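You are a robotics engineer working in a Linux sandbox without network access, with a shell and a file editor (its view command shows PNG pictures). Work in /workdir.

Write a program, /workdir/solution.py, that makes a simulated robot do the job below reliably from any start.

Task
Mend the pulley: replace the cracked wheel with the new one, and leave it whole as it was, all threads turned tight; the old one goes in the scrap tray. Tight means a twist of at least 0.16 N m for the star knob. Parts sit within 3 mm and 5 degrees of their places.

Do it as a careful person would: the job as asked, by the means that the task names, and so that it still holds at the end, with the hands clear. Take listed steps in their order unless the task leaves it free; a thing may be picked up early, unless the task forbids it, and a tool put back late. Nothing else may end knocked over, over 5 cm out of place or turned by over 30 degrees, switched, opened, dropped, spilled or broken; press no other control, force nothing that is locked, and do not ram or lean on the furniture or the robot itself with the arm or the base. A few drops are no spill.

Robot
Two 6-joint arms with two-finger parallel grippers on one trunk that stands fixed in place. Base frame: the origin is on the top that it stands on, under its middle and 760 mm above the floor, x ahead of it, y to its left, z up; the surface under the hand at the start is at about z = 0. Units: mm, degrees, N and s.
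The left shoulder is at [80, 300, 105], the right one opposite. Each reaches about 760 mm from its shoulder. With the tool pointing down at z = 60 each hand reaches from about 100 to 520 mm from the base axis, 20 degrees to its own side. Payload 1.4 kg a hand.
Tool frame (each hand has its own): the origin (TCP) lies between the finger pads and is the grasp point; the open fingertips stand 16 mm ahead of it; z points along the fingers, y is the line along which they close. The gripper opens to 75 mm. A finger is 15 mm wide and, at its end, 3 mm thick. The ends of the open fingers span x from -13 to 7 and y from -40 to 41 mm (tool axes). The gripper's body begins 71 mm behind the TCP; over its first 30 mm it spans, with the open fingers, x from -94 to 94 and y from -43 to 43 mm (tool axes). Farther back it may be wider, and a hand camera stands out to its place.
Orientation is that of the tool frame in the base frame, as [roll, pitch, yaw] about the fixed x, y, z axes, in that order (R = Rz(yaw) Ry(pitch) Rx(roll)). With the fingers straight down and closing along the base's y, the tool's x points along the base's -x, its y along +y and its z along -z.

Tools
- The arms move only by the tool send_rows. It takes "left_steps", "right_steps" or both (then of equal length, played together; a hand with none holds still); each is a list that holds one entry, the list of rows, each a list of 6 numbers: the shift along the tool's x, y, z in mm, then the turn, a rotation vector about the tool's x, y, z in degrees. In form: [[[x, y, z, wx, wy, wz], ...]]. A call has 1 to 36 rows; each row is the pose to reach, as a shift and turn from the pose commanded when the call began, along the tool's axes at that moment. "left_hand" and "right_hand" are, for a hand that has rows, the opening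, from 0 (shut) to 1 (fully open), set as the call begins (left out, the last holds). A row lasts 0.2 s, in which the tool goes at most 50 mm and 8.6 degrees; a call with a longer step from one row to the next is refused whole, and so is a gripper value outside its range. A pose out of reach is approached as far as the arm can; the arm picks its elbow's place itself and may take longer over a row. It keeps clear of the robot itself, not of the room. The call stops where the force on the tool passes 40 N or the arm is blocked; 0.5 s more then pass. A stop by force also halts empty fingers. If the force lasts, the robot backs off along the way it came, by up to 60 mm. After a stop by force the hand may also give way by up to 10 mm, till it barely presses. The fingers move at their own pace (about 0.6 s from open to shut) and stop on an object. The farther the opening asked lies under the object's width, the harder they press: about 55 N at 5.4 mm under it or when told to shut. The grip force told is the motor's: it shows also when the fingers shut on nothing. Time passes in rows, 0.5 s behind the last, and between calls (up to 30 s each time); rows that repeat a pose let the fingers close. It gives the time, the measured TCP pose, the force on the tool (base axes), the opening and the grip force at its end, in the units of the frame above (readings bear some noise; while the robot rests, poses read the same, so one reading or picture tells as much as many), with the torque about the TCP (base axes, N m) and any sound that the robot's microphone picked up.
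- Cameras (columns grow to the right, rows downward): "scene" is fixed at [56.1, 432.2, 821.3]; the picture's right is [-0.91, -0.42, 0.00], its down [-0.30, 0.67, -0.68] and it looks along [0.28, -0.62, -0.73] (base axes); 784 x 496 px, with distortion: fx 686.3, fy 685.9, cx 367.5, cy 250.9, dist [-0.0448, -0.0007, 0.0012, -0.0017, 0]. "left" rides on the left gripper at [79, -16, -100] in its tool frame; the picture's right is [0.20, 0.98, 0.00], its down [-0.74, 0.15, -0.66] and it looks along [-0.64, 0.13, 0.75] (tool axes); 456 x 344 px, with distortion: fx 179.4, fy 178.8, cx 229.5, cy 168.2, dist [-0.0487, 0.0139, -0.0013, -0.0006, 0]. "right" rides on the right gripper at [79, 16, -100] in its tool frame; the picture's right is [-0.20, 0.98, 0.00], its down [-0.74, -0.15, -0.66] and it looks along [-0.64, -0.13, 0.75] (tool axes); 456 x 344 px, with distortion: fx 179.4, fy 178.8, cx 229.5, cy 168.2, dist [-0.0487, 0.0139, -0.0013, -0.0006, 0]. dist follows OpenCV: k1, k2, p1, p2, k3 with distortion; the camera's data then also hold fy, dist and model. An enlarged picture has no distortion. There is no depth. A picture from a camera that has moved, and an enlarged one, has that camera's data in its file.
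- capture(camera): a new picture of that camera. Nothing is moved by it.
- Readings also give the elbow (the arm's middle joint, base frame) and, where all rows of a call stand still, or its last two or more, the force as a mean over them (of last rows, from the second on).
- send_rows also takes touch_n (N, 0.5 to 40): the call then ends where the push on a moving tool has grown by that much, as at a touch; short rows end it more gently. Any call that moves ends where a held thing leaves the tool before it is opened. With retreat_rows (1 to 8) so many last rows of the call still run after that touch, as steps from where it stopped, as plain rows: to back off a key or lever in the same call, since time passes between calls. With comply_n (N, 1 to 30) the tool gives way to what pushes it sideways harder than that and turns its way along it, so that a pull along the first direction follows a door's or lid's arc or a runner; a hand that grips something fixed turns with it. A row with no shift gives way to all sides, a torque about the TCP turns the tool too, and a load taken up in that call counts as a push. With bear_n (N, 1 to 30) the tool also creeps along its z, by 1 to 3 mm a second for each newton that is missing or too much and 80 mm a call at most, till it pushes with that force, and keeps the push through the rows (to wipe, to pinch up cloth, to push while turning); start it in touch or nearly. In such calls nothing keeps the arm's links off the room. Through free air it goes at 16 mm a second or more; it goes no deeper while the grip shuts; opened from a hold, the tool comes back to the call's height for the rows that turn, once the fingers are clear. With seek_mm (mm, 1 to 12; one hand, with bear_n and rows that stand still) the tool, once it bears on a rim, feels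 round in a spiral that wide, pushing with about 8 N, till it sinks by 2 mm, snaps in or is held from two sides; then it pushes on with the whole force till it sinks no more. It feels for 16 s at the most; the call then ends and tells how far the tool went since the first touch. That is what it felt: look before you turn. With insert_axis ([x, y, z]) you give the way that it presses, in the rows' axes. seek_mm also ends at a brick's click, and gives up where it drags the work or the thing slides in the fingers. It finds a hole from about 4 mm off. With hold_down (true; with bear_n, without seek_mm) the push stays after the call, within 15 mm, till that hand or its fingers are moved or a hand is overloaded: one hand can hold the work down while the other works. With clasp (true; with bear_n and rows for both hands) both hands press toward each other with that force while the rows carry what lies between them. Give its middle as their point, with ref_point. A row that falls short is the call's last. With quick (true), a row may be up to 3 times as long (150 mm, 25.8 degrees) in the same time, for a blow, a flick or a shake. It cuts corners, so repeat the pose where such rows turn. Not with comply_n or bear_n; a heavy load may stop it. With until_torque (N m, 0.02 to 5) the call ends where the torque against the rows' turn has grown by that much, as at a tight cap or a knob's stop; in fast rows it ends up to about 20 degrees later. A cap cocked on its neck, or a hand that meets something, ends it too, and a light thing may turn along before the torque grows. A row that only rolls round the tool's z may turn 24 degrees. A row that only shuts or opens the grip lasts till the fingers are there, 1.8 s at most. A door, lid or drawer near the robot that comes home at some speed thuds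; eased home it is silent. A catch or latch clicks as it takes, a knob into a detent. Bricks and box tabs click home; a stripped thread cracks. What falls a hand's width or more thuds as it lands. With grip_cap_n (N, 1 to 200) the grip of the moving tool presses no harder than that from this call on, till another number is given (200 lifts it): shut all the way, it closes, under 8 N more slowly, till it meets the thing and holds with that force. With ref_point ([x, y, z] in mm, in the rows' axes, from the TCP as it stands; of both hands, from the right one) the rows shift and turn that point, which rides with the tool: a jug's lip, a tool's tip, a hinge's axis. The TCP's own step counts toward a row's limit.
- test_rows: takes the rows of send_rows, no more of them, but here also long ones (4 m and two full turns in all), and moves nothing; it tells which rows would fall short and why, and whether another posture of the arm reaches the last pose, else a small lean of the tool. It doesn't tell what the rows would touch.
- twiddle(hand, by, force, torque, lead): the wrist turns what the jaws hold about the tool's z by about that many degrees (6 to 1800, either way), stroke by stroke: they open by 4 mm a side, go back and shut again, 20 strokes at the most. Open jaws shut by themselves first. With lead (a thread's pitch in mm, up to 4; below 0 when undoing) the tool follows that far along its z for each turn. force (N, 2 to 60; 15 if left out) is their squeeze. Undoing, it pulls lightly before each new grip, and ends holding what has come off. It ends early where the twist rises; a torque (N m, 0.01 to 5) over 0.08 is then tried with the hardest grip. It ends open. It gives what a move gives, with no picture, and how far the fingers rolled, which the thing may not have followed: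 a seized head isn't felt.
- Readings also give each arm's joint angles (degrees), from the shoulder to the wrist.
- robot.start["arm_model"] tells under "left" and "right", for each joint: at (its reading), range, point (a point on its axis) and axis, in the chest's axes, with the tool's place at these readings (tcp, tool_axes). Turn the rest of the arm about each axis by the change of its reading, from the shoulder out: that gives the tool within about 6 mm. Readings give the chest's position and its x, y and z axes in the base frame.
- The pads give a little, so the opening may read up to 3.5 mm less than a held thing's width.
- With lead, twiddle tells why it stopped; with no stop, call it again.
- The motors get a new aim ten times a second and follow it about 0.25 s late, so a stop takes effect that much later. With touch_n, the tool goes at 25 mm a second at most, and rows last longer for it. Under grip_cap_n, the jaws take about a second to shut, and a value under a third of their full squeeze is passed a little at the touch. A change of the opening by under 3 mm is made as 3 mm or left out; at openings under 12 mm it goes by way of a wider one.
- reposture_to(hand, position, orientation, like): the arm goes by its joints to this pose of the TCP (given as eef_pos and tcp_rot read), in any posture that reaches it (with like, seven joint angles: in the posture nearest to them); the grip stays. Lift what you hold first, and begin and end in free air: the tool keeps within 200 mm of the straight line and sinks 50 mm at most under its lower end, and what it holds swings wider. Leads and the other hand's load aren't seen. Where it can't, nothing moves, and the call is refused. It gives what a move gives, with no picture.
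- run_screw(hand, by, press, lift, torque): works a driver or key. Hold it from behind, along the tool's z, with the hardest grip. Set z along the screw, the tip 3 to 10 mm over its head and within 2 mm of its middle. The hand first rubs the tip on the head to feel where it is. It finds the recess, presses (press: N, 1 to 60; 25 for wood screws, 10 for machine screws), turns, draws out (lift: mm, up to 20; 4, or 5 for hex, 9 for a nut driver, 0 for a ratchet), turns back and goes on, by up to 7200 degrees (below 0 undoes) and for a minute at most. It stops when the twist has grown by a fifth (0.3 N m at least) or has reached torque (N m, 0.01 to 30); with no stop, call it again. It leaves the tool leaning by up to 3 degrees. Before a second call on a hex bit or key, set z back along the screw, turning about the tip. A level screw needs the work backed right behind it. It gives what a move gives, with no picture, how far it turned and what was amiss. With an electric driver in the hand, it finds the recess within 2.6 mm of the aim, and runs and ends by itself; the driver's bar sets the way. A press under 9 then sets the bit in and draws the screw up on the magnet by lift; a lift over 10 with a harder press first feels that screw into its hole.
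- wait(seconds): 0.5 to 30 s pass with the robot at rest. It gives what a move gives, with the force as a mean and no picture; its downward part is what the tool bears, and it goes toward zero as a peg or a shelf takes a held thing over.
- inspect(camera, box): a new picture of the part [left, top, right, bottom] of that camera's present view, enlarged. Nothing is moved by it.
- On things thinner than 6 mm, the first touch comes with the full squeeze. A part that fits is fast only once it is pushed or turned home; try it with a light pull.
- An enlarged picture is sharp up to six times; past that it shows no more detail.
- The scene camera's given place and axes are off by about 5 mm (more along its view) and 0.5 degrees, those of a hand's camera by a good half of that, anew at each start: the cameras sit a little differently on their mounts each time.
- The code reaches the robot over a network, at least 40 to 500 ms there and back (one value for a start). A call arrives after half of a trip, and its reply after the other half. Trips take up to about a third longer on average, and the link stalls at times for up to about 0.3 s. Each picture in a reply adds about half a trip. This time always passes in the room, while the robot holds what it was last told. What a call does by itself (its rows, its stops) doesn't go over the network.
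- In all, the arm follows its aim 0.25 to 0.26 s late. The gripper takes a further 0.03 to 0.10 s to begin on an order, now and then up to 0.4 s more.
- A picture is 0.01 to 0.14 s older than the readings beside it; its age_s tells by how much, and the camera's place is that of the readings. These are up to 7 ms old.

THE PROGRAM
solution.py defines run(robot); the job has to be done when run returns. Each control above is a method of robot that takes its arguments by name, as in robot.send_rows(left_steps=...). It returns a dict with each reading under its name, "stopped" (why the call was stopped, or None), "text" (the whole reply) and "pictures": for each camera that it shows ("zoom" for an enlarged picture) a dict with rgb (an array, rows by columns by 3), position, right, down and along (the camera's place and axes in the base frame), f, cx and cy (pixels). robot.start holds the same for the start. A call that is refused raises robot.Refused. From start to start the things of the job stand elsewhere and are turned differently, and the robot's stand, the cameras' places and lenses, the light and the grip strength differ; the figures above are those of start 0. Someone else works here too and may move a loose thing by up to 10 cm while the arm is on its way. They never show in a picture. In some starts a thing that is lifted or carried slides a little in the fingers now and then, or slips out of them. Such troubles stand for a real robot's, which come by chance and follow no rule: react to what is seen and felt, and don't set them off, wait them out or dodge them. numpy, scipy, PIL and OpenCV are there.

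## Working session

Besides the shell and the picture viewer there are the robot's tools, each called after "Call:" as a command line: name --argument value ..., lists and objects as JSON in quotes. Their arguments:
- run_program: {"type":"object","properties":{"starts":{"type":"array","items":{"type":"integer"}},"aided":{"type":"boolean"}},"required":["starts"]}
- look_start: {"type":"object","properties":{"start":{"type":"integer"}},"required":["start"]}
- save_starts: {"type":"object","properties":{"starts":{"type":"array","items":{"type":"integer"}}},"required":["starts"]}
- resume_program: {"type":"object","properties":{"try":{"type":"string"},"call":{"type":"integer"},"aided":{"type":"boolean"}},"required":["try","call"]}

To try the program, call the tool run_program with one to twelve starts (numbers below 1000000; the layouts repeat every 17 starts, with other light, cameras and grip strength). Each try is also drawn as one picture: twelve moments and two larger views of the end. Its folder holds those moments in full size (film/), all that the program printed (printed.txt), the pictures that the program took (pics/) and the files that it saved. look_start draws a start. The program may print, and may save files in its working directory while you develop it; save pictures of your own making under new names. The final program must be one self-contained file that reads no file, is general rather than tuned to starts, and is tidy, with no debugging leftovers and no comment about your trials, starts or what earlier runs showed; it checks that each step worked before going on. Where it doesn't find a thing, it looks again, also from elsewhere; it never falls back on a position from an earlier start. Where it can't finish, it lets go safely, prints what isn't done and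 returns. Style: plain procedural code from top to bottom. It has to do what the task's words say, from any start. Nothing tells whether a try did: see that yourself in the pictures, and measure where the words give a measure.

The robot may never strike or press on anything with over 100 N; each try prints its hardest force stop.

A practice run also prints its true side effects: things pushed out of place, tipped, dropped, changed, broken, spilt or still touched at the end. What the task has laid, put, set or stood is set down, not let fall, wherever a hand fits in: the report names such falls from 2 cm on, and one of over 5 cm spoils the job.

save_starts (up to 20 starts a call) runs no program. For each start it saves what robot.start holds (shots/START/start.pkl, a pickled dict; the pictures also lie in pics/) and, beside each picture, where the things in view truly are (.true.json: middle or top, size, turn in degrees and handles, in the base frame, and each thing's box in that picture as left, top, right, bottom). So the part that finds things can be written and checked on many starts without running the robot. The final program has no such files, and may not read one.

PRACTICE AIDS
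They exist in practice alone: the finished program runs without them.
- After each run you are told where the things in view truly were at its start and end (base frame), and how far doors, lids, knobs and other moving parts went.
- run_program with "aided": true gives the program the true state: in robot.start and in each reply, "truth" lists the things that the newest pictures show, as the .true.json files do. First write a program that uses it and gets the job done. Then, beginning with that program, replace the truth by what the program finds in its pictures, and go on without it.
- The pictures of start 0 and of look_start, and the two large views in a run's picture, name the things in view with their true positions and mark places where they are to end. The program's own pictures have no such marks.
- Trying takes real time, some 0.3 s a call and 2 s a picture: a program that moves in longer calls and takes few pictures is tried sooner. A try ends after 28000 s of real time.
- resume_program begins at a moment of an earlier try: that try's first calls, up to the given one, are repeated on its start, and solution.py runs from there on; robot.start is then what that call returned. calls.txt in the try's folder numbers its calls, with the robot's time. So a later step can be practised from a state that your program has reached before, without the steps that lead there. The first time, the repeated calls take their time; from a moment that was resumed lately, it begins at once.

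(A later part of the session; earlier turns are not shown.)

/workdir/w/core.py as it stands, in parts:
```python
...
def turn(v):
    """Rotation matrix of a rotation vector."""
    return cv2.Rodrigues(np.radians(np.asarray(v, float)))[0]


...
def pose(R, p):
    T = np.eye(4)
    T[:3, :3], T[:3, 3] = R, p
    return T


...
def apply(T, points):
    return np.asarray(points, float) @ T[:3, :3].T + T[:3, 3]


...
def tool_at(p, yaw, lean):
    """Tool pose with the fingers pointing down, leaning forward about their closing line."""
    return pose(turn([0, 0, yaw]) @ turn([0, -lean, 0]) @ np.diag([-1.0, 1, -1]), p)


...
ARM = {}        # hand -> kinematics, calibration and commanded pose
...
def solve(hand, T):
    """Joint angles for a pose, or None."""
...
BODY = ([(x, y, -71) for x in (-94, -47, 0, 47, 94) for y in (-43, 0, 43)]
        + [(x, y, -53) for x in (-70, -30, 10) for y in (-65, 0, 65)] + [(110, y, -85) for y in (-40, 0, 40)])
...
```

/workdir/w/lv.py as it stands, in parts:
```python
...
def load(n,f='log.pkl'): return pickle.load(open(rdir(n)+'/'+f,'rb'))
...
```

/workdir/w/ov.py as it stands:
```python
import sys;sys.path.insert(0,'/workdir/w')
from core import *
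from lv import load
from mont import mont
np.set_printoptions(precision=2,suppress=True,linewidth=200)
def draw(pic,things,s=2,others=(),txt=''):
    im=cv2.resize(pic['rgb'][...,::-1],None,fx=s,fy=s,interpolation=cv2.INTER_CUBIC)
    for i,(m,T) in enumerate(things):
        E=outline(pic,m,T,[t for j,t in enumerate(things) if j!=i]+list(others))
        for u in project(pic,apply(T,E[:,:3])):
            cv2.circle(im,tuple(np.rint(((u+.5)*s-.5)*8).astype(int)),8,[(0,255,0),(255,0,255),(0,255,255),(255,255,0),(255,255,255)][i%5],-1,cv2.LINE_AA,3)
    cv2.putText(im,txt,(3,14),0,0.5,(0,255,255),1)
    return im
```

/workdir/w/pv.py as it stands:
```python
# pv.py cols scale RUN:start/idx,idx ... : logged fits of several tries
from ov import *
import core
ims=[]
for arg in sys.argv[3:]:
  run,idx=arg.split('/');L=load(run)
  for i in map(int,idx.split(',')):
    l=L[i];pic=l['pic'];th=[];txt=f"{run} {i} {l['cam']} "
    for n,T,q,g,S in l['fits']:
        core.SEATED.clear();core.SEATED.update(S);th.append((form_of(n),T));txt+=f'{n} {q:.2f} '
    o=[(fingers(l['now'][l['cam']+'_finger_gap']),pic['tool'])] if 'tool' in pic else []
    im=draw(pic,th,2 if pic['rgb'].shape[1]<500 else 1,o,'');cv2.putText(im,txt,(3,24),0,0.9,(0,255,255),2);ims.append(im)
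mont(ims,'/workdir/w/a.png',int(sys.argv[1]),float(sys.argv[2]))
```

```bash
cd /workdir; cat src/b_shapes.py src/d_fit.py src/f_see.py
```

```text
# ---------------------------------------------------------------- shapes
# A shape holds edges (points with tangents), upright rods (whose outline depends on
# the view) and convex solids (which hide edges).

def circle(r, x=0, y=0, n=120):
    a = np.arange(n) * 2 * np.pi / n
    return np.c_[x + r * np.cos(a), y + r * np.sin(a)]


def oblong(w, h, x=0, y=0, r=0):
    corners = np.array([[1, 1], [-1, 1], [-1, -1], [1, -1]]) * [w / 2 - r, h / 2 - r] + [x, y]
    if not r:
        return corners
    arcs = circle(r, n=24)[np.arange(25) % 24]
    return np.vstack([arcs[6 * k:6 * k + 7] + c for k, c in enumerate(corners)])


def star(r, depth):
    return circle(1) * (r + depth * np.cos(np.arange(120) * np.pi / 10))[:, None]


def rim(line, z, step=3.0):
    ring = np.vstack([line, line[:1]])
    s = np.r_[0, np.cumsum(norm(np.diff(ring, axis=0), axis=1))]
    n = max(20, int(s[-1] / step))
    t = (np.arange(n) + 0.5) * s[-1] / n
    before, at, after = (np.c_[np.interp(t + d, s, ring[:, 0]), np.interp(t + d, s, ring[:, 1]), np.full(n, z)]
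                         for d in (-0.3, 0, 0.3))
    return {'edges': [np.c_[at, (after - before) / norm(after - before, axis=1)[:, None]]]}


def solid(line, z0, z1):
    side = np.roll(line, -1, 0) - line
    n = np.c_[side[:, 1], -side[:, 0]] / norm(side, axis=1)[:, None]
    planes = np.vstack([np.c_[n, np.zeros(len(n)), (n * line).sum(1)], [0, 0, 1, z1], [0, 0, -1, -z0]])
    return {'solids': [planes - [0, 0, 0, 0.3]]}


def shape(*pieces):
    return {key: [x for piece in pieces for x in piece.get(key, [])] for key in ('edges', 'rods', 'solids')}


def slab(line, z0, z1, step=3.0):
    return shape(rim(line, z0, step), rim(line, z1, step), solid(line, z0, z1))


def rod(r, z0, z1, x=0, y=0, rims=(), step=3.0):
    return shape({'rods': [(x, y, r, z0, z1, step)]}, solid(circle(r, x, y, 24), z0, z1),
                 *[rim(circle(r, x, y), z, step) for z in rims])


def lifted(form, dz):
    return {'edges': [e + [0, 0, dz, 0, 0, 0] for e in form['edges']],
            'rods': [(x, y, r, z0 + dz, z1 + dz, step) for x, y, r, z0, z1, step in form['rods']],
            'solids': [P + np.outer(P[:, 2], [0, 0, 0, dz]) for P in form['solids']]}


def bulk(form):
    return shape({'solids': form['solids']})


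# ---------------------------------------------------------------- fitting shapes to pictures

def project(pic, points):
    d = np.asarray(points, float) - pic['position']
    z = np.maximum(d @ pic['along'], 1e-3)
    return np.stack([pic['cx'] + pic['f'] * (d @ pic['right']) / z, pic['cy'] + pic['f'] * (d @ pic['down']) / z], -1)


def hidden(solids, eye, points):
    out = np.zeros(len(points), bool)
    for P in solids:
        b = (eye - points) @ P[:, :3].T
        t = (P[:, 3] - points @ P[:, :3].T) / np.where(np.abs(b) < 1e-9, 1e-9, b)
        out |= np.where(b < 0, t, 0).max(1).clip(0) < np.where(b >= 0, t, 1).min(1).clip(None, 1)
    return out


def outline(pic, form, T, others=()):
    """The edges of a shape at pose T that the picture should show; others are (shape, pose) pairs."""
    eye = apply(inv(T), pic['position'])
    edges = list(form['edges'])
    for x, y, r, z0, z1, step in form['rods']:
        d = eye[:2] - [x, y]
        if norm(d) > r:
            heights = np.outer(np.arange(z0 + 1, z1 - 0.5, step), [0, 0, 1, 0, 0, 0])
            for a in np.arctan2(d[1], d[0]) + np.array([1, -1]) * np.arccos(r / norm(d)):
                edges.append(heights + [x + r * np.cos(a), y + r * np.sin(a), 0, 0, 0, 1])
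    E = np.vstack(edges)
    X = apply(T, E[:, :3])
    uv, (h, w) = project(pic, X), pic['rgb'].shape[:2]
    E = E[(uv > 3).all(1) & (uv < [w - 4, h - 4]).all(1) & ((X - pic['position']) @ pic['along'] > 20)]
    for other, U in [(form, T), *others]:
        E = E[~hidden(other['solids'], apply(inv(U), pic['position']), apply(inv(U) @ T, E[:, :3]))]
    return E


def normals(pic, T, E):
    X = apply(T, E[:, :3])
    uv = project(pic, X)
    t = project(pic, X + 0.1 * E[:, 3:] @ T[:3, :3].T) - uv
    return X, uv, np.c_[t[:, 1], -t[:, 0]] / (norm(t, axis=1)[:, None] + 1e-12)


def contrast(d):
    grey = d.mean(-1, keepdims=True)
    return np.sqrt(grey[..., 0] ** 2 + 3 * ((d - grey) ** 2).sum(-1))


def smooth(pic):
    if 'smooth' not in pic:
        pic['smooth'] = cv2.GaussianBlur(pic['rgb'].astype(np.float32), (0, 0), 0.7)
    return pic['smooth']


def crossings(pic, uv, n, reach):
    """Offsets and strengths (0 to 1) of the picture's edges along each normal."""
    s = np.arange(-reach - 1, reach + 1.1, 0.5)
    v = 0
    for k in (-2, 0, 2):
        at = (uv[:, None] + k * n[:, None, ::-1] * [-1, 1] + s[:, None] * n[:, None]).astype(np.float32)
        v = v + cv2.remap(smooth(pic), at[..., 0], at[..., 1], cv2.INTER_LINEAR, borderMode=cv2.BORDER_REPLICATE) / 3
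    g = contrast(v[:, 4:] - v[:, :-4])
    a, b, c = g[:, :-2], g[:, 1:-1], g[:, 2:]
    strength = np.minimum(b / (v[:, 3:-3].mean(2) + 25) / 0.3, 1)
    peak = (b >= a) & (b > c) & (strength > 0.11)
    return peak * (s[3:-3] + 0.25 * (a - c) / np.minimum(a - 2 * b + c, -1e-9)), peak * strength


def refine(pics, form, T, prior, sigma, pivot, others=(), reaches=(14, 10, 7, 5, 3, 2, 2)):
    """Pose that lays the shape's edges on the pictures', and the share of them that is found."""
    weight = np.diag(1 / np.square(np.asarray(sigma, float)))
    for reach in reaches:
        seen = []
        for pic in pics:
            E = outline(pic, form, T, others)
            if len(E) >= 8:
                _, uv, n = normals(pic, T, E)
                offset, strength = crossings(pic, uv, n, reach + 2)
                seen.append((pic, E, n, (uv * n).sum(1)[:, None] + offset, strength))
        if not seen:
            return T, 0.0
        spread = max(0.7, 0.4 * reach)
        for _ in range(4):
            centre = apply(T, pivot)
            H, b, found = weight.copy(), weight @ change(T, prior, pivot), []
            for pic, E, n, at, strength in seen:
                X = apply(T, E[:, :3])
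                d = at - (project(pic, X) * n).sum(1)[:, None]
                p = strength * np.exp(-0.5 * (d / spread) ** 2)
                best = np.arange(len(p)), p.argmax(1)
                w = 0.3 * p[best] / (p[best] + 0.15) / spread ** 2
                ray = X - pic['position']
                z = (ray @ pic['along'])[:, None]
                across = n[:, :1] * pic['right'] + n[:, 1:] * pic['down']
                G = pic['f'] / z * (across - (across * ray).sum(1)[:, None] / z * pic['along'])
                A = np.c_[G, np.radians(np.cross(X - centre, G))]
                H += A.T @ (A * w[:, None])
                b += A.T @ (w * d[best])
                found.append(((np.abs(d) < np.maximum(1.3, 0.45 * pic['f'] / z)) & (strength > 0.15)).any(1))
            T = nudged(T, np.linalg.solve(H, b), centre)
    return T, np.concatenate(found).mean()


def edge_maps(rgb):
    """How clearly each pixel lies on an edge, for twelve directions of its normal."""
    tone = cv2.GaussianBlur(np.log(rgb + 25), (0, 0), 0.7)
    gx, gy = cv2.Sobel(tone, -1, 1, 0, scale=0.25), cv2.Sobel(tone, -1, 0, 1, scale=0.25)
    sizes = [contrast(gx * np.cos(a) + gy * np.sin(a)).astype(np.float32) for a in np.arange(12) * np.pi / 12]
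    return np.array([cv2.GaussianBlur(np.maximum(g - 1.5 * sizes[i - 6], 0) / (g + 0.15), (0, 0), 0.8)
                     for i, g in enumerate(sizes)])


def best_shifts(maps, uv, n, R, top):
    """Scores and shifts, of up to R pixels, that lay points with normals n on the maps' edges."""
    score = np.zeros((2 * R + 1, 2 * R + 1), np.float32)
    ways = np.rint(np.arctan2(n[:, 1], n[:, 0]) * 12 / np.pi).astype(int) % 12
    for (u, v), way in zip(np.rint(uv).astype(int), ways):
        score += maps[way, v - R:v + R + 1, u - R:u + R + 1]
    rows, cols = np.nonzero(score >= cv2.dilate(score, np.ones((5, 5))))
    return [(score[rows[i], cols[i]] / len(uv), cols[i] - R, rows[i] - R) for i in np.argsort(-score[rows, cols])[:top]]


def slide(pic, form, poses, pivot, span, others, top=3):
    """The best few among the poses, each shifted across the view by up to span."""
    scales = [max(20, (apply(T, pivot) - pic['position']) @ pic['along']) / pic['f'] for T in poses]
    k = min(1, 0.55 * np.median(scales))
    R = int(span * k / np.median(scales)) + 1
    maps = edge_maps(cv2.resize(smooth(pic), None, fx=k, fy=k, interpolation=cv2.INTER_AREA))
    maps, ranked = np.pad(maps, [(0, 0), (R + 1, R + 1), (R + 1, R + 1)]), []
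    for T, mm in zip(poses, scales):
        E = outline(pic, form, T, others)
        if len(E) >= 10:
            _, uv, n = normals(pic, T, E)
            ranked += [(score, level((du * pic['right'] + dv * pic['down']) * mm / k) @ T)
                       for score, du, dv in best_shifts(maps, (uv + 0.5) * k + 0.5 + R, n, R, 3)]
    return [T for _, T in sorted(ranked, key=lambda r: -r[0])[:top]]


def scan(pic, form, height, period, centre, span, top=5):
    """Likely poses of an upright shape within span of a point, going by its edges at one height."""
    E = np.vstack(form['edges'])
    E = E[np.abs(E[:, 2] - height) < 2]
    size = norm(E[:, :2], axis=1).max()
    k = np.clip(45 / size, 0.35, 0.7)
    half = int((span + size) * k) + 3
    steps = np.arange(-half, half + 1) / k
    grid = np.stack([*np.meshgrid(steps, steps), np.full((len(steps),) * 2, height)], -1) + centre
    uv = project(pic, grid).astype(np.float32)
    shown = ((uv > 2) & (uv < np.array(pic['rgb'].shape[1::-1]) - 3)).all(-1)
    blur = max(0.5, 0.4 * pic['f'] / norm(centre - pic['position']) / k)
    flat = cv2.remap(cv2.GaussianBlur(pic['rgb'].astype(np.float32), (0, 0), blur), uv[..., 0], uv[..., 1],
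                     cv2.INTER_LINEAR, borderMode=cv2.BORDER_REPLICATE)
    maps, ranked, poses = edge_maps(flat) * shown, [], []
    for yaw in np.arange(0, max(period, 1), 130 / (size * k)):
        R = turn([0, 0, yaw])[:2, :2]
        ranked += [(score, yaw, du, dv) for score, du, dv in
                   best_shifts(maps, E[:, :2] @ R.T * k + half, E[:, [4, 3]] * [1, -1] @ R.T, int(span * k), top)]
    for _, yaw, du, dv in sorted(ranked, reverse=True):
        T = level(centre + [du / k, dv / k, 0], yaw)
        if all(norm(T[:3, 3] - U[:3, 3]) > 15 or abs(wrap(yaw - yaw_of(U), period or 1)) > 25 for U in poses):
            poses.append(T)
        if len(poses) == top:
            break
    return poses


def fit(pic, form, guess, sigma, pivot, span, turns=(0,), others=()):
    """Best pose of a shape near a guess, and the share of its edges that is found."""
    starts = [guess] + slide(pic, form, [guess @ level([0, 0, 0], angle) for angle in turns], pivot, span, others)
    return max((refine([pic], form, T, guess, sigma, pivot, others) for T in starts), key=lambda r: r[1])




# ---------------------------------------------------------------- keeping track of the things

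PLACE = {}      # thing that stands free -> its pose
SEATED = {}     # part on the axle -> its height there
HELD = {}       # part in a hand -> (hand, its pose in the tool frame)
LOST = {}       # thing that has to be looked for -> its pose when last known
ON_AXLE = [0.3, 0.3, 4, 0.3, 0.3, 60]       # how freely a part on the axle can shift and turn


def where(name):
    if name in HELD:
        return tool_pose(HELD[name][0]) @ HELD[name][1]
    if name in SEATED:
        return PLACE['block'] @ level([0, 0, SEATED[name]])
    return PLACE[name]


def on_axle(height):
    return apply(PLACE['block'], [0, 0, height])


def note(name, record, value):
    for other in (PLACE, SEATED, HELD, LOST):
        other.pop(name, None)
    record[name] = value


def note_height(name, height):
    seat = THING[name]['seat']
    note(name, SEATED, seat if abs(height - seat) < 3 and name != 'knob' else height)


def lose(name, why):
    note(name, LOST, where(name))
    raise Mishap(f'the {name} {why}')


def held_by(hand):
    return [name for name, (holder, _) in HELD.items() if holder == hand]


def check_hold(hand):
    for name in held_by(hand):
        if NOW[hand + '_finger_gap'] < THING[name]['width'] - 10:
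            pause(2)
            lose(name, 'slipped out of the fingers')


def middle_of(name, T):
    return apply(T, [0, 0, THING[name]['middle']])


def edge_points(name, T):
    return apply(T, np.vstack(THING[name]['form']['edges'])[:, :3])


def form_of(name):
    if name != 'block':
        return THING[name]['form']
    return shape(BLOCK, *[lifted(bulk(KNOB) if part == 'knob' else THING[part]['form'], z) for part, z in SEATED.items()])


def in_the_way(name):
    """Shapes and poses of all that may hide a thing."""
    others = [other for other in (*PLACE, *HELD) if other != name and not (other == 'block' and name in SEATED)]
    return ([(form_of(other), where(other)) for other in others]
            + [(fingers(NOW[hand + '_finger_gap']), tool_pose(hand)) for hand in ARM])


def paint_mask(pic, name):
    hue, saturation, _ = cv2.split(cv2.cvtColor(smooth(pic), cv2.COLOR_RGB2HSV))
    wanted, spread, least, most = PAINT[THING[name]['paint'][0]]
    return (np.abs(wrap(hue - wanted)) <= spread) & (least <= saturation) & (saturation <= most)


def painted(pic, name, T):
    """Whether the picture has a thing's colour where the thing would show it."""
    if 'paint' not in THING[name]:
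        return True
    _, radius, height = THING[name]['paint']
    ring = outline(pic, shape(rim(circle(radius), height)), T, in_the_way(name))
    u, v = project(pic, apply(T, ring[:, :3])).astype(int).T
    return paint_mask(pic, name)[v, u].sum() > 0.3 * len(ring)


def match(pic, name, guess, sigma, span):
    """Best pose of a thing near a guess, and how well the picture bears it out (0 to 1)."""
    sigma = np.r_[sigma[:5], sigma[5] if THING[name]['period'] else sigma[4]]
    turns = {60: range(-30, 30, 10), 0: [0]}.get(THING[name]['period'], [-5, 0, 5])
    T, share = fit(pic, form_of(name), guess, sigma, [0, 0, THING[name]['middle']], span, turns, in_the_way(name))
    return T, share * painted(pic, name, T) * ('tray' not in name or abs(T[2, 3]) < 14)


def measure(pic, name, guess, sigma, span=10):
    """Pose of a thing that a picture shows near a guess, or None."""
    T, share = match(pic, name, guess, sigma, span)
    return T if share > 0.55 else None


def sight(hand, name, sigma=(20, 20, 4, 1.5, 1.5, 60), span=15):
    """Pose of a thing in a new picture of the place where it should be, or None."""
    guess = where(name)
    pic = picture(hand, middle_of(name, guess), 1.1 * THING[name]['radius'] + span)
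    return measure(pic, name, guess, sigma, span)


def confirm(hand, name):
    """Look whether a thing is still in its place, and bring that up to date."""
    T = sight(hand, name)
    if T is None:
        lose(name, 'is not where it was')
    PLACE[name] = T


def height_on_axle(hand, name):
    """Height at which a part that should be on the axle is seen there."""
    confirm(hand, 'block')
    T = sight(hand, name, ON_AXLE, 5)
    if T is None:
        lose(name, 'is not on the axle')
    return (inv(PLACE['block']) @ T)[2, 3]
```

```bash
cd /workdir; cat w/stress.py; cat w/t14.py; grep -n -B6 -A6 'out of reach' runs/015_start106/trace.txt | cut -c1-260 | head -80; grep -n -B6 -A6 'out of reach' runs/015_start112/trace.txt | cut -c1-260 | head -60; nproc
```

```text
# practice only: the hand lets go of a carried part once per carry, to exercise the recovery
DROP={'rng':None,'step':-1,'left':None,'last':None}
CHANCE=0.7
_send2=send
def send(hand,poses,gap=None,**o):
    if DROP['rng'] is None: DROP['rng']=np.random.default_rng(int(CAMERA['scene']['rgb'].sum())%100000)
    if DROP['step']!=DEV['step']:
        DROP['step']=DEV['step'];DROP['left']=DROP['rng'].uniform(15,90) if DROP['rng'].random()<CHANCE else None
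    if not held_by(hand) or DROP['left'] is None or gap is not None: return _send2(hand,poses,gap,**o)
    last,out=aimed(hand),[]
    for T in poses:
        d=norm(T[:3,3]-last[:3,3])
        if d>DROP['left']:
            out.append(nudged(last,change(last,T)*DROP['left']/d,last[:3,3]));DROP['left']=None
            name=held_by(hand)[0]
            _send2(hand,out,gap,**o)
            tr('DROP',name,fmt(where(name)))
            still={hand+'_steps':[[[0]*6]*3]}
            NOW['robot'].send_rows(**still,**{hand+'_hand':min(1,(THING[name]['width']+8)/75)})
            return _send2(hand,[aimed(hand)]*3,0)
        DROP['left']-=d;out.append(T);last=T
    return _send2(hand,poses,gap,**o)
# offline: planning for all layouts
from ov import *
import core,pickle,json,glob,time
np.set_printoptions(precision=0)
class R: pass
def untool(T):
    y,l,s=Rotation.from_matrix(T[:3,:3]@np.diag([-1.,1,-1])).as_euler('ZYX',degrees=True)
    return np.r_[T[:3,3],y,-l,s]
worst={}
def move(hand,*poses,**k):
    s=min(slack(hand,T) for T in poses);worst['s']=min(worst.get('s',99),s);ARM[hand]['command']=poses[-1]
core.move=move;core.aimed=lambda h:ARM[h]['command'];core.tool_pose=lambda h:ARM[h]['command'];core.take_up_sag=lambda h:None
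for s in range(17):
    st=pickle.load(open(f'/workdir/shots/{s}/start.pkl','rb'));r=R();r.start=st;set_up(r)
    tr={t['name']:t for f in glob.glob(f'/workdir/shots/{s}/pics/*.true.json') for t in json.load(open(f))['things'] if 'centre' in t}
    for d in(PLACE,SEATED,HELD,LOST): d.clear()
    for n,tn in(('block','pulley cover'),('parts tray','left pulley parts tray'),('scrap tray',)*2,('new wheel',)*2):
        g=tr[tn];PLACE[n]=level(g['centre'][:2]+[4*(n=='new wheel')],g['yaw'])
    SEATED.update({'old wheel':16,'spacer':60,'cover':72,'knob':81})
    out=[f'{s} {stance("left")}'];t0=time.time()
    for _,f,*a in STEPS:
        if f is not bring: continue
        h,n,goal=a;worst.clear()
        if goal!='block': retire(OTHER[h])
        c,G=grasp(h,n)
        if n=='knob' and n in SEATED: l,sw=stance(h);G=round_knob(h,sw,l)
        travel(h,G,60);ARM[h]['command']=G
        note(n,HELD,(h,inv(G)@where(n)))
        if goal!='block':
            move(h,raised(G,AXLE_TOP+8-where(n)[2,3]));U=resting_pose(h,n,goal);travel(h,raised(U,20));move(h,U);note(n,PLACE,where(n));x=(inv(PLACE[goal])@PLACE[n])[:2,3]
        else:
            assert can_mount(h,n),(s,n)
            way=bearing('right',on_axle(0));station('right',tool_at(on_axle(0)+turn([0,0,way])@[-150,0,190],way,40))
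            travel(h,placing(n,on_axle(110),yaw_at_axle(h,n)));move(h,over_axle(n,THING[n]['seat']));note(n,SEATED,THING[n]['seat']);x=''
        travel(h,aimed(h))
        out.append(f"{n[:3]} c{c:.0f} y{wrap(heading(G)-bearing(h,G[:3,3])):.0f} l{untool(G)[4]:.0f} s{worst['s']:.0f}{x}")
    print(' | '.join(out),round(time.time()-t0,1))
714- 464  885.8   twist left -59.54
715- 465  888.3    . l [ 364.3 -31. 113.2 -106.8 20.3 -1.3] e [ 0.4 0.3 0.3 0.7 -0.1 0.9] F -5.0 2.1 -2.0 Tz 0.09 g 42.0
716- 465  888.3   => twist False
717- 465  888.3   release left knob {} 89.76
718- 466  889.9    . l [ 364.2 -31.5 111. -107.2 20.5 -1.4] e [ 0.3 -0.1 -2. 0.5 -0. 0.5] F -2.7 0.4 -1.1 Tz 0.02 g 65.0
719- 466  889.9    travel left [ 363.8 -31.4 113. -107.7 21. -1.2]
720: 467  889.9     !! ['left hand out of reach, approached as far as the arm can: row 2 (row 2: joint 4 at its end (1 is at the shoulder); short by 9.0 mm and 0.0 degrees)']
721- 467  891.1     . l [ 367.6 -35.8 146.8 -107.9 21.3 0.4] e [0. 0. 0. 0. 0. 0.] F -3.4 2.9 -2.0 Tz 0.04 g 65.0
722- 468  891.1    fit #88 left block 0.85 [ 361.9 -36.2 0.6 -103.3 0.2] d [ 0.3 0.6 -0.1 0.2 0.5 -0.4]
723- 469  891.1    fit #89 left knob 0.87 [ 362.2 -36.2 89.8 -113.2 0.1] d [ 0.3 -0.4 -0.5 0.1 -0. -9.9]
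724- 469  891.1   => height_on_axle left knob 89.27
725- 469  891.1  STEP screw_down left
726- 470  894.0  screw_down left
727- 470  894.0   => stance left (25, 60)
728- 470  894.0   reach_for left knob [356.2 -37. 113.8 11.9 25. -0. ]
729- 470  894.0    travel left [356.2 -37. 113.8 11.9 25. -0. ] 65
730: 471  894.0     !! ['left hand out of reach, approached as far as the arm can: row 1 (row 1: joint 4 at its end (1 is at the shoulder); short by 4.0 mm and 0.0 degrees)']
731- 471  895.1     . l [ 365.2 -33.1 149.1 -107.6 21.1 -0.2] e [0. 0. 0. 0. 0. 0.] F -3.0 3.2 -2.0 Tz 0.04 g 65.0
732- 472  895.1    fit #90 left block 0.84 [ 361.8 -36. 0.4 -103.3 0.3] d [-0.1 0.3 -0.2 -0.1 0. 0. ]
733- 472  895.1    close_in left [356.2 -36.6 113.6 11.9 25. -0. ]
734- 473  900.0     . l [356.4 -34.8 132.3 -25.1 23.7 0.2] e [-1. -0.7 1.1 -0.5 0.5 -1. ] F -0.8 1.2 -1.1 Tz -0.02 g 65.0
735- 474  902.1     . l [355.2 -36.1 121.7 1. 24.3 0.3] e [-2. -0.6 -0. -0.7 0.5 -0.8] F -2.2 3.2 -1.2 Tz -0.02 g 65.0
736- 475  903.7     . l [355.5 -37.4 118. 8.4 24.9 0.4] e [-2.4 -1.5 0.3 -0.6 0.4 -0.9] F -1.3 2.4 -0.5 Tz -0.05 g 65.0
712- 457  799.6   twist left -60.57
713- 458  802.0    . l [ 377.2 -26.2 113.4 -105.3 18.5 -0.2] e [ 2.5 1. -0.5 0.9 -1. 1.1] F -3.0 2.7 -0.5 Tz 0.06 g 41.3
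714- 458  802.0   => twist False
715- 458  802.0   release left knob {} 89.75
716- 459  803.3    . l [ 375.6 -28.7 113.9 -105.9 19.4 -0.5] e [ 0.8 -1.5 0. 0.1 -0.5 0.4] F -1.2 1.6 -0.3 Tz 0.05 g 65.5
717- 459  803.3    travel left [ 374.7 -27.2 113.9 -106.1 19.6 -0.9]
718: 460  803.3     !! ['left hand out of reach, approached as far as the arm can: row 2 (row 2: joint 4 at its end (1 is at the shoulder); short by 12.0 mm and 0.0 degrees)']
719- 460  804.3     . l [ 377.5 -30.9 142.6 -106.2 19.9 0.4] e [0. 0. 0. 0. 0. 0.] F -2.3 2.5 -1.2 Tz -0.02 g 65.5
720- 461  804.3    fit #91 left block 0.87 [375.2 -29.1 0.8 -91.9 0.4] d [ 0.9 1.7 -0.2 0. 0.2 -0.5]
721- 462  804.3    fit #92 left knob 0.91 [ 376.4 -29.8 90.1 -123.4 0.2] d [ 0.6 -0.3 -0.5 -0.2 -0. -31.4]
722- 462  804.3   => height_on_axle left knob 89.30
723- 462  804.3  STEP screw_down left
724- 463  806.2  screw_down left
725- 463  806.2   => stance left (25, 60)
726- 463  806.2   reach_for left knob [370.1 -30.9 114. 13.8 25. -0. ]
727- 463  806.2    travel left [370.1 -30.9 114. 13.8 25. -0. ] 65
728: 464  806.2     !! ['left hand out of reach, approached as far as the arm can: row 1 (row 1: joint 4 at its end (1 is at the shoulder); short by 9.0 mm and 0.0 degrees)']
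729- 464  807.1     . l [ 373.5 -26.6 141. -105.8 19.3 -0.8] e [0. 0. 0. 0. 0. 0.] F 2.9 -2.9 1.3 Tz 0.03 g 65.5
730- 465  807.1    fit #93 left block 0.86 [376.5 -29.7 1.8 -91.9 0.4] d [ 1.1 -0.7 1. 0.1 -0.2 0.1]
731- 465  807.1    close_in left [371. -31.7 115. 13.8 25. -0. ]
732- 466  811.6     . l [370.9 -32.5 132.3 -23.1 24.3 0.2] e [ 0.6 -3.9 4.3 -1.3 -0.6 -0.9] F 0.2 0.3 0.4 Tz -0.02 g 65.5
733- 467  813.5     . l [370.9 -32.1 123.9 2.9 24. 0.1] e [ 0.5 -4.2 4.6 -1.2 -0.3 -0.8] F 1.4 -0.8 1.8 Tz -0.06 g 65.5
734- 468  814.9     . l [370.9 -31.2 119.1 10.8 24.5 -0.5] e [ 0.2 -3.7 4.2 -1.6 -0.3 -0.8] F -2.6 2.9 -1.8 Tz -0.03 g 65.5
2
```

```bash
cd /workdir; ls runs | tail -12; ls runs/019_start124; grep -n -i 'lean\|forearm' runs/019_start124/*.txt | cut -c1-300 | head; python3 - <<'E'
import pickle,numpy as np
np.set_printoptions(precision=1,suppress=True,linewidth=200)
A=pickle.load(open('/workdir/runs/019_start124/arm.pkl','rb'))
for h in A: print(h,A[h]['range'].tolist(),A[h]['zero'],A[h]['points'])
import glob
Z=np.array([pickle.load(open(f,'rb'))[h]['zero'] for f in glob.glob('/workdir/runs/01[4-9]_*/arm.pkl') for h in('left','right')]);print(Z.std(0),Z.min(0),Z.max(0))
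E
awk '/ F /{for(i=1;i<=NF;i++) if($i=="F"){f=sqrt($(i+1)^2+$(i+2)^2+$(i+3)^2); if(f>22) print}}' runs/019_start124/trace.txt | cut -c1-200 | head -20; grep -n '!!' runs/019_start124/trace.txt | cut -c1-260 | head -30
```

```text
017_start125
017_start126
018_start0
019_start115
019_start116
019_start119
019_start121
019_start122
019_start123
019_start124
019_start125
019_start126
arm.pkl
calls.txt
cp_0.pkl
cp_1.pkl
cp_10.pkl
cp_11.pkl
cp_2.pkl
cp_3.pkl
cp_4.pkl
cp_5.pkl
cp_6.pkl
cp_7.pkl
cp_8.pkl
cp_9.pkl
film
film.png
log.pkl
pics
printed.txt
sent.pkl
solution.py
trace.txt
runs/019_start124/trace.txt:332: 183  523.0     !! ['the left forearm leant on something, up to 9 N']
runs/019_start124/trace.txt:334: 184  526.4     !! ['the left forearm leant on something, up to 33 N', 'hardest press of base, trunk or arm so far: 33 N']
runs/019_start124/trace.txt:336: 185  528.4     !! ['the left forearm leant on something, up to 45 N', 'hardest press of base, trunk or arm so far: 44 N', 'stops so far: 1', 'stopped in row 3 (left hand): the arm was blocked (forearm on something outside); the commanded pose is now the measured one'
runs/019_start124/trace.txt:338: 186  529.9     !! ['the left forearm leant on something, up to 18 N', 'hardest press of base, trunk or arm so far: 44 N', 'stops so far: 1']
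left [[-148.0, 173.0], [-88.0, 118.0], [2.0, 175.0], [-88.0, 88.0], [2.0, 178.0], [-118.0, 118.0]] [0.1 0.4 0.5 0.2 3.2 0.1] [[ 60.1 300.1  63.9]
 [ 80.1 300.  104.8]
 [191.1 299.5 344.3]
 [442.  298.5 370.7]
 [482.1 298.4 297. ]
 [442.9 298.2 261.4]]
right [[-148.0, 173.0], [-88.0, 118.0], [2.0, 175.0], [-88.0, 88.0], [2.0, 178.0], [-118.0, 118.0]] [ 0.8 -0.1  0.3 -2.  -0.5  1. ] [[  60.1 -299.9   63.9]
 [  80.1 -299.8  104.8]
 [ 190.9 -299.3  344.5]
 [ 441.7 -298.3  371. ]
 [ 481.7 -298.2  297.3]
 [ 442.4 -298.   261.7]]
[1.4 0.2 0.7 1.6 1.3 1.6] [-3.7 -0.4 -0.8 -2.9 -2.2 -4.4] [3.3 0.8 2.9 4.4 3.8 3.7]
272: 154  450.4    !! ['heard: thud']
296: 168  495.4     !! ["left hand out of reach, approached as far as the arm can: row 15 (row 15: the arm would meet the robot's body; short by 9.0 mm and 6.0 degrees)"]
300: 170  500.0     !! ["left hand out of reach, approached as far as the arm can: row 2 (row 2: the arm would meet the robot's body; short by 6.0 mm and 1.0 degrees)"]
302: 171  502.2     !! ["left hand out of reach, approached as far as the arm can: row 1 (row 1: the arm would meet the robot's body; short by 5.0 mm and 1.0 degrees)"]
304: 172  503.4     !! ["left hand out of reach, approached as far as the arm can: row 1 (row 1: the arm would meet the robot's body; short by 5.0 mm and 1.0 degrees)"]
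306: 173  504.6     !! ["left hand out of reach, approached as far as the arm can: row 1 (row 1: the arm would meet the robot's body; short by 5.0 mm and 1.0 degrees)"]
308: 174  505.8     !! ["left hand out of reach, approached as far as the arm can: row 1 (row 1: the arm would meet the robot's body; short by 4.0 mm and 1.0 degrees)"]
314: 175  507.0    !! ['left hand out of reach, approached as far as the arm can: row 2 (row 2: joint 4 at its end (1 is at the shoulder); short by 16.0 mm and 0.0 degrees)']
317: 177  508.4    !! ['left hand out of reach, approached as far as the arm can: row 1 (row 1: joint 4 at its end (1 is at the shoulder); short by 19.0 mm and 0.0 degrees)']
321: 179  510.3     !! ['left hand out of reach, approached as far as the arm can: row 1 (row 1: joint 4 at its end (1 is at the shoulder); short by 20.0 mm and 0.0 degrees)']
332: 183  523.0     !! ['the left forearm leant on something, up to 9 N']
334: 184  526.4     !! ['the left forearm leant on something, up to 33 N', 'hardest press of base, trunk or arm so far: 33 N']
336: 185  528.4     !! ['the left forearm leant on something, up to 45 N', 'hardest press of base, trunk or arm so far: 44 N', 'stops so far: 1', 'stopped in row 3 (left hand): the arm was blocked (forearm on something outside); the commanded pose is now the m
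338: 186  529.9     !! ['the left forearm leant on something, up to 18 N', 'hardest press of base, trunk or arm so far: 44 N', 'stops so far: 1']
344: 187  531.4    !! ['left hand out of reach, approached as far as the arm can: row 3 (row 3: joint 4 at its end (1 is at the shoulder); short by 22.0 mm and 0.0 degrees)', 'hardest press of base, trunk or arm so far: 44 N', 'stops so far: 1']
347: 189  533.1    !! ['left hand out of reach, approached as far as the arm can: row 1 (row 1: joint 4 at its end (1 is at the shoulder); short by 21.0 mm and 0.0 degrees)', 'hardest press of base, trunk or arm so far: 44 N', 'stops so far: 1']
351: 191  535.0     !! ['left hand out of reach, approached as far as the arm can: row 1 (row 1: joint 4 at its end (1 is at the shoulder); short by 21.0 mm and 0.0 degrees)', 'hardest press of base, trunk or arm so far: 44 N', 'stops so far: 1']
359: 193  538.8     !! ['hardest press of base, trunk or arm so far: 44 N', 'stops so far: 1']
363: 195  546.5     !! ['hardest press of base, trunk or arm so far: 44 N', 'stops so far: 1']
365: 196  549.9     !! ['hardest press of base, trunk or arm so far: 44 N', 'stops so far: 1']
367: 197  551.9     !! ['hardest press of base, trunk or arm so far: 44 N', 'stops so far: 1']
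369: 198  553.6     !! ['hardest press of base, trunk or arm so far: 44 N', 'stops so far: 1']
371: 199  555.2     !! ['hardest press of base, trunk or arm so far: 44 N', 'stops so far: 1']
374: 200  556.7   !! ['hardest press of base, trunk or arm so far: 44 N', 'stops so far: 1']
377: 201  559.5    !! ['hardest press of base, trunk or arm so far: 44 N', 'stops so far: 1']
379: 202  561.0    !! ['hardest press of base, trunk or arm so far: 44 N', 'stops so far: 1']
381: 203  562.6    !! ['hardest press of base, trunk or arm so far: 44 N', 'stops so far: 1']
383: 204  564.1    !! ['hardest press of base, trunk or arm so far: 44 N', 'stops so far: 1']
385: 205  565.7    !! ['hardest press of base, trunk or arm so far: 44 N', 'stops so far: 1']
390: 206  567.2    !! ['hardest press of base, trunk or arm so far: 44 N', 'stops so far: 1']
```

```bash
cd /workdir; sed -n '288,346p' runs/019_start124/trace.txt | cut -c1-190
```

```text
 166  484.4    best_of knob [38] 0.88 [140.5 216.5 16.1] t180 0.88 [140.5 216.5 16.1] t180
 166  484.4   => examine right knob [142.7 162.8 31. 0. 0. ] [140.5 216.6 30.1 54.2 -0.3 -0.4]
 166  484.4  take left knob
 166  484.4   => grasp left knob (18.57, [141.2 212.5 21.1 -80.7 -39.5 0.1])
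 166  484.4   travel right [ 260.1 -299.9 170. 0. 20. 0. ] 75
 167  495.4    . r [ 257.3 -297.5 168.3 0.6 19.6 0.2] e [-2.7 2.4 -1.7 0.2 0.4 0.6] F -1.4 -0.8 -1.1 Tz 0.03 g 75.0
 167  495.4   reach_for left knob [141.2 212.5 21.1 -80.7 -39.5 0.1]
 167  495.4    travel left [141.2 212.5 21.1 -80.7 -39.5 0.1] 65
 168  495.4     !! ["left hand out of reach, approached as far as the arm can: row 15 (row 15: the arm would meet the robot's body; short by 9.0 mm and 6.0 degrees)"]
 168  500.0     . l [148.2 215.9 70.3 -73.2 -35.5 4.3] e [0. 0. 0. 0. 0. 0.] F -1.6 0.5 0.5 Tz 0.0 g 64.5
 169  500.0    fit #39 left knob 0.78 [140.1 217.4 28.5 53.3 -1. 1.4] d [-0.9 1. -1.6 0.5 1.9 -0.9]
 169  500.0    close_in left [140.1 213.5 19.4 -80.7 -39.5 0.1]
 170  500.0     !! ["left hand out of reach, approached as far as the arm can: row 2 (row 2: the arm would meet the robot's body; short by 6.0 mm and 1.0 degrees)"]
 170  502.2     . l [146.7 216. 68.8 -74.1 -36.3 3.6] e [0. 0. 0. 0. 0. 0.] F 0.2 0.1 0.2 Tz 0.02 g 64.5
 171  502.2     !! ["left hand out of reach, approached as far as the arm can: row 1 (row 1: the arm would meet the robot's body; short by 5.0 mm and 1.0 degrees)"]
 171  503.4     . l [146.7 216. 68.8 -74.1 -36.3 3.5] e [0. 0. 0. 0. 0. 0.] F 0.0 -0.1 -0.3 Tz 0.03 g 64.5
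 172  503.4     !! ["left hand out of reach, approached as far as the arm can: row 1 (row 1: the arm would meet the robot's body; short by 5.0 mm and 1.0 degrees)"]
 172  504.6     . l [146.7 216. 68.8 -74.1 -36.3 3.5] e [0. 0. 0. 0. 0. 0.] F 0.0 -0.2 -0.3 Tz -0.01 g 64.5
 173  504.6     !! ["left hand out of reach, approached as far as the arm can: row 1 (row 1: the arm would meet the robot's body; short by 5.0 mm and 1.0 degrees)"]
 173  505.8     . l [146.6 216. 68.8 -74.1 -36.3 3.5] e [0. 0. 0. 0. 0. 0.] F 0.2 1.1 0.2 Tz 0.02 g 64.5
 174  505.8     !! ["left hand out of reach, approached as far as the arm can: row 1 (row 1: the arm would meet the robot's body; short by 4.0 mm and 1.0 degrees)"]
 174  507.0     . l [146.6 216. 68.8 -74.2 -36.3 3.5] e [0. 0. 0. 0. 0. 0.] F -0.2 -0.5 -0.4 Tz 0.02 g 64.5
 174  507.0    => close_in 48.78
 174  507.0   MISHAP the knob is not under the fingers
 174  507.0  find knob
 174  507.0   travel left [147. 210.3 170. -46. 20. 0. ] 75
 175  507.0    !! ['left hand out of reach, approached as far as the arm can: row 2 (row 2: joint 4 at its end (1 is at the shoulder); short by 16.0 mm and 0.0 degrees)']
 175  508.4    . l [147. 216.3 94.6 -74.2 -36.1 3.6] e [0. 0. 0. 0. 0. 0.] F -0.3 0.4 -1.9 Tz 0.03 g 74.7
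 176  508.4   travel left [147. 210.3 170. -46. 20. 0. ] 75
 177  508.4    !! ['left hand out of reach, approached as far as the arm can: row 1 (row 1: joint 4 at its end (1 is at the shoulder); short by 19.0 mm and 0.0 degrees)']
 177  510.3    . l [146.6 216.6 96. -74.3 -36.4 3.5] e [0. 0. 0. 0. 0. 0.] F 0.1 -0.4 -2.0 Tz 0.02 g 74.7
 178  510.3    best_of knob [41] 0.79 [139.9 217.1 14. ] t178 0.79 [139.9 217.1 13.9] t178
 178  510.3    travel left [122.5 154.7 170. -1.1 20. -0. ] 75
 179  510.3     !! ['left hand out of reach, approached as far as the arm can: row 1 (row 1: joint 4 at its end (1 is at the shoulder); short by 20.0 mm and 0.0 degrees)']
 179  514.3     . l [146.7 216.5 96.1 -74.3 -36.3 3.5] e [0. 0. 0. 0. 0. 0.] F 0.0 -0.4 -0.8 Tz 0.04 g 74.7
 180  514.3    best_of knob [42] 0.80 [139.9 217.2 14. ] t179 0.79 [139.9 217.2 14. ] t179
 180  514.3   => examine left knob [136.7 216.7 31. 0. 0. ] [140.2 217.1 28. 173.2 1.4 -0.1]
 180  514.3  take left knob
 180  514.3   => grasp left knob (18.92, [142.8 215. 18.9 -37.3 -36.3 -0.8])
 180  514.3   reach_for left knob [142.8 215. 18.9 -37.3 -36.3 -0.8]
 180  514.3    travel left [142.8 215. 18.9 -37.3 -36.3 -0.8] 65
 181  523.0     . l [142. 219.1 68.8 -38.2 -37. -1.1] e [-0.7 4. 3.9 0.3 0.7 -0.8] F 0.0 -0.4 0.8 Tz -0.04 g 64.8
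 182  523.0    fit #43 left knob 0.75 [140.3 218. 28.1 173.8 2. 0.8] d [-0.1 0.7 0.1 -0.8 0.7 0.6]
 182  523.0    close_in left [142.6 215.6 19. -37.3 -36.3 -0.8]
 183  523.0     !! ['the left forearm leant on something, up to 9 N']
 183  526.4     . l [141.5 218. 46.1 -37.6 -37. -0.7] e [-0.9 1.4 2.1 0.5 1. -0.8] F -1.0 1.7 2.6 Tz -0.01 g 64.8
 184  526.4     !! ['the left forearm leant on something, up to 33 N', 'hardest press of base, trunk or arm so far: 33 N']
 184  528.4     . l [138.6 218. 44.1 -37.6 -38.1 -0.9] e [-4.8 2.7 13.6 1.4 2.3 -0.6] F -2.3 3.9 8.6 Tz 0.0 g 64.8
 185  528.4     !! ['the left forearm leant on something, up to 45 N', 'hardest press of base, trunk or arm so far: 44 N', 'stops so far: 1', 'stopped in row 3 (left hand): the arm was block
 185  529.9     . l [140.4 217.4 46.1 -37.6 -37.3 -0.9] e [0. 0. 0. 0. 0. 0.] F -0.8 0.8 4.4 Tz -0.01 g 64.8
 186  529.9     !! ['the left forearm leant on something, up to 18 N', 'hardest press of base, trunk or arm so far: 44 N', 'stops so far: 1']
 186  531.4     . l [141. 217.5 47.8 -37.6 -37. -0.9] e [ 0.7 0.1 -1.3 -0.2 -0.2 -0. ] F -0.5 -0.1 -1.4 Tz 0.02 g 64.8
 186  531.4    => close_in 28.96
 186  531.4   MISHAP the knob is not under the fingers
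 186  531.4  find knob
 186  531.4   travel left [147.5 210.7 170. -45.7 20. 0. ] 75
 187  531.4    !! ['left hand out of reach, approached as far as the arm can: row 3 (row 3: joint 4 at its end (1 is at the shoulder); short by 22.0 mm and 0.0 degrees)', 'hardest press of b
 187  533.1    . l [141.3 215.7 88.3 -37.9 -37. -0.9] e [0. 0. 0. 0. 0. 0.] F 0.0 0.5 -0.9 Tz 0.0 g 74.7
 188  533.1   travel left [147.5 210.7 170. -45.7 20. 0. ] 75
```

```bash
cd /workdir/w; python3 - <<'E'
import pickle,numpy as np,core
from core import *
np.set_printoptions(precision=0,suppress=True,linewidth=200)
ARM.update(pickle.load(open('/workdir/runs/019_start124/arm.pkl','rb')))
L=pickle.load(open('/workdir/runs/019_start124/log.pkl','rb'))
l=L[43];print({k:v[:3,3] for k,v in l['state'][0].items()},l['state'][1]);print(l['now']['left_elbow'],l['now']['left_joint angles'],l['now']['right_eef_pos'])
T=tool_at([140,217,46],-37.6,-37);q=solve('left',T);print(q)
arm=ARM['left'];M=np.eye(4)
for axis,point,angle in zip(arm['axes'],arm['points'],q-arm['at']):
    print(apply(M,point));R=turn(axis*angle);M=M@pose(R,point-R@point)
print(apply(T,BODY))
E
python3 pv.py 1 1.0 019:124/43
```

```text
{'block': array([260.,  30.,   0.]), 'new wheel': array([444., 276.,   3.]), 'parts tray': array([367., 267.,  -2.]), 'scrap tray': array([ 409., -210.,   -1.]), 'knob': array([140., 217.,  28.])} {'old wheel': 16, 'spacer': 60, 'cover': 72}
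[118.3, 251.0, 363.1] [40.4, 12.1, 0.0, 121.4, 82.4, 84.4, 1.6] [251.0, -302.5, 169.2]
[ 42.  15. 124.  77.  88.   3.]
[ 60. 300.  64.]
[ 75. 287. 105.]
[127. 240. 359.]
[280. 105. 211.]
[271. 114. 129.]
[230. 147. 124.]
[[207. 111.  46.]
 [233. 145.  46.]
 [260. 179.  46.]
 [177. 134.  74.]
 [204. 168.  74.]
 [230. 202.  74.]
 [148. 157. 103.]
 [174. 191. 103.]
 [200. 225. 103.]
 [118. 180. 131.]
 [144. 214. 131.]
 [170. 248. 131.]
 [ 88. 203. 159.]
 [114. 237. 159.]
 [141. 271. 159.]
 [170. 112.  46.]
 [210. 163.  46.]
 [249. 215.  46.]
 [145. 131.  70.]
 [184. 183.  70.]
 [224. 234.  70.]
 [119. 151.  94.]
 [159. 202.  94.]
 [199. 254.  94.]
 [ 87. 208. 180.]
 [111. 239. 180.]
 [135. 271. 180.]]
```

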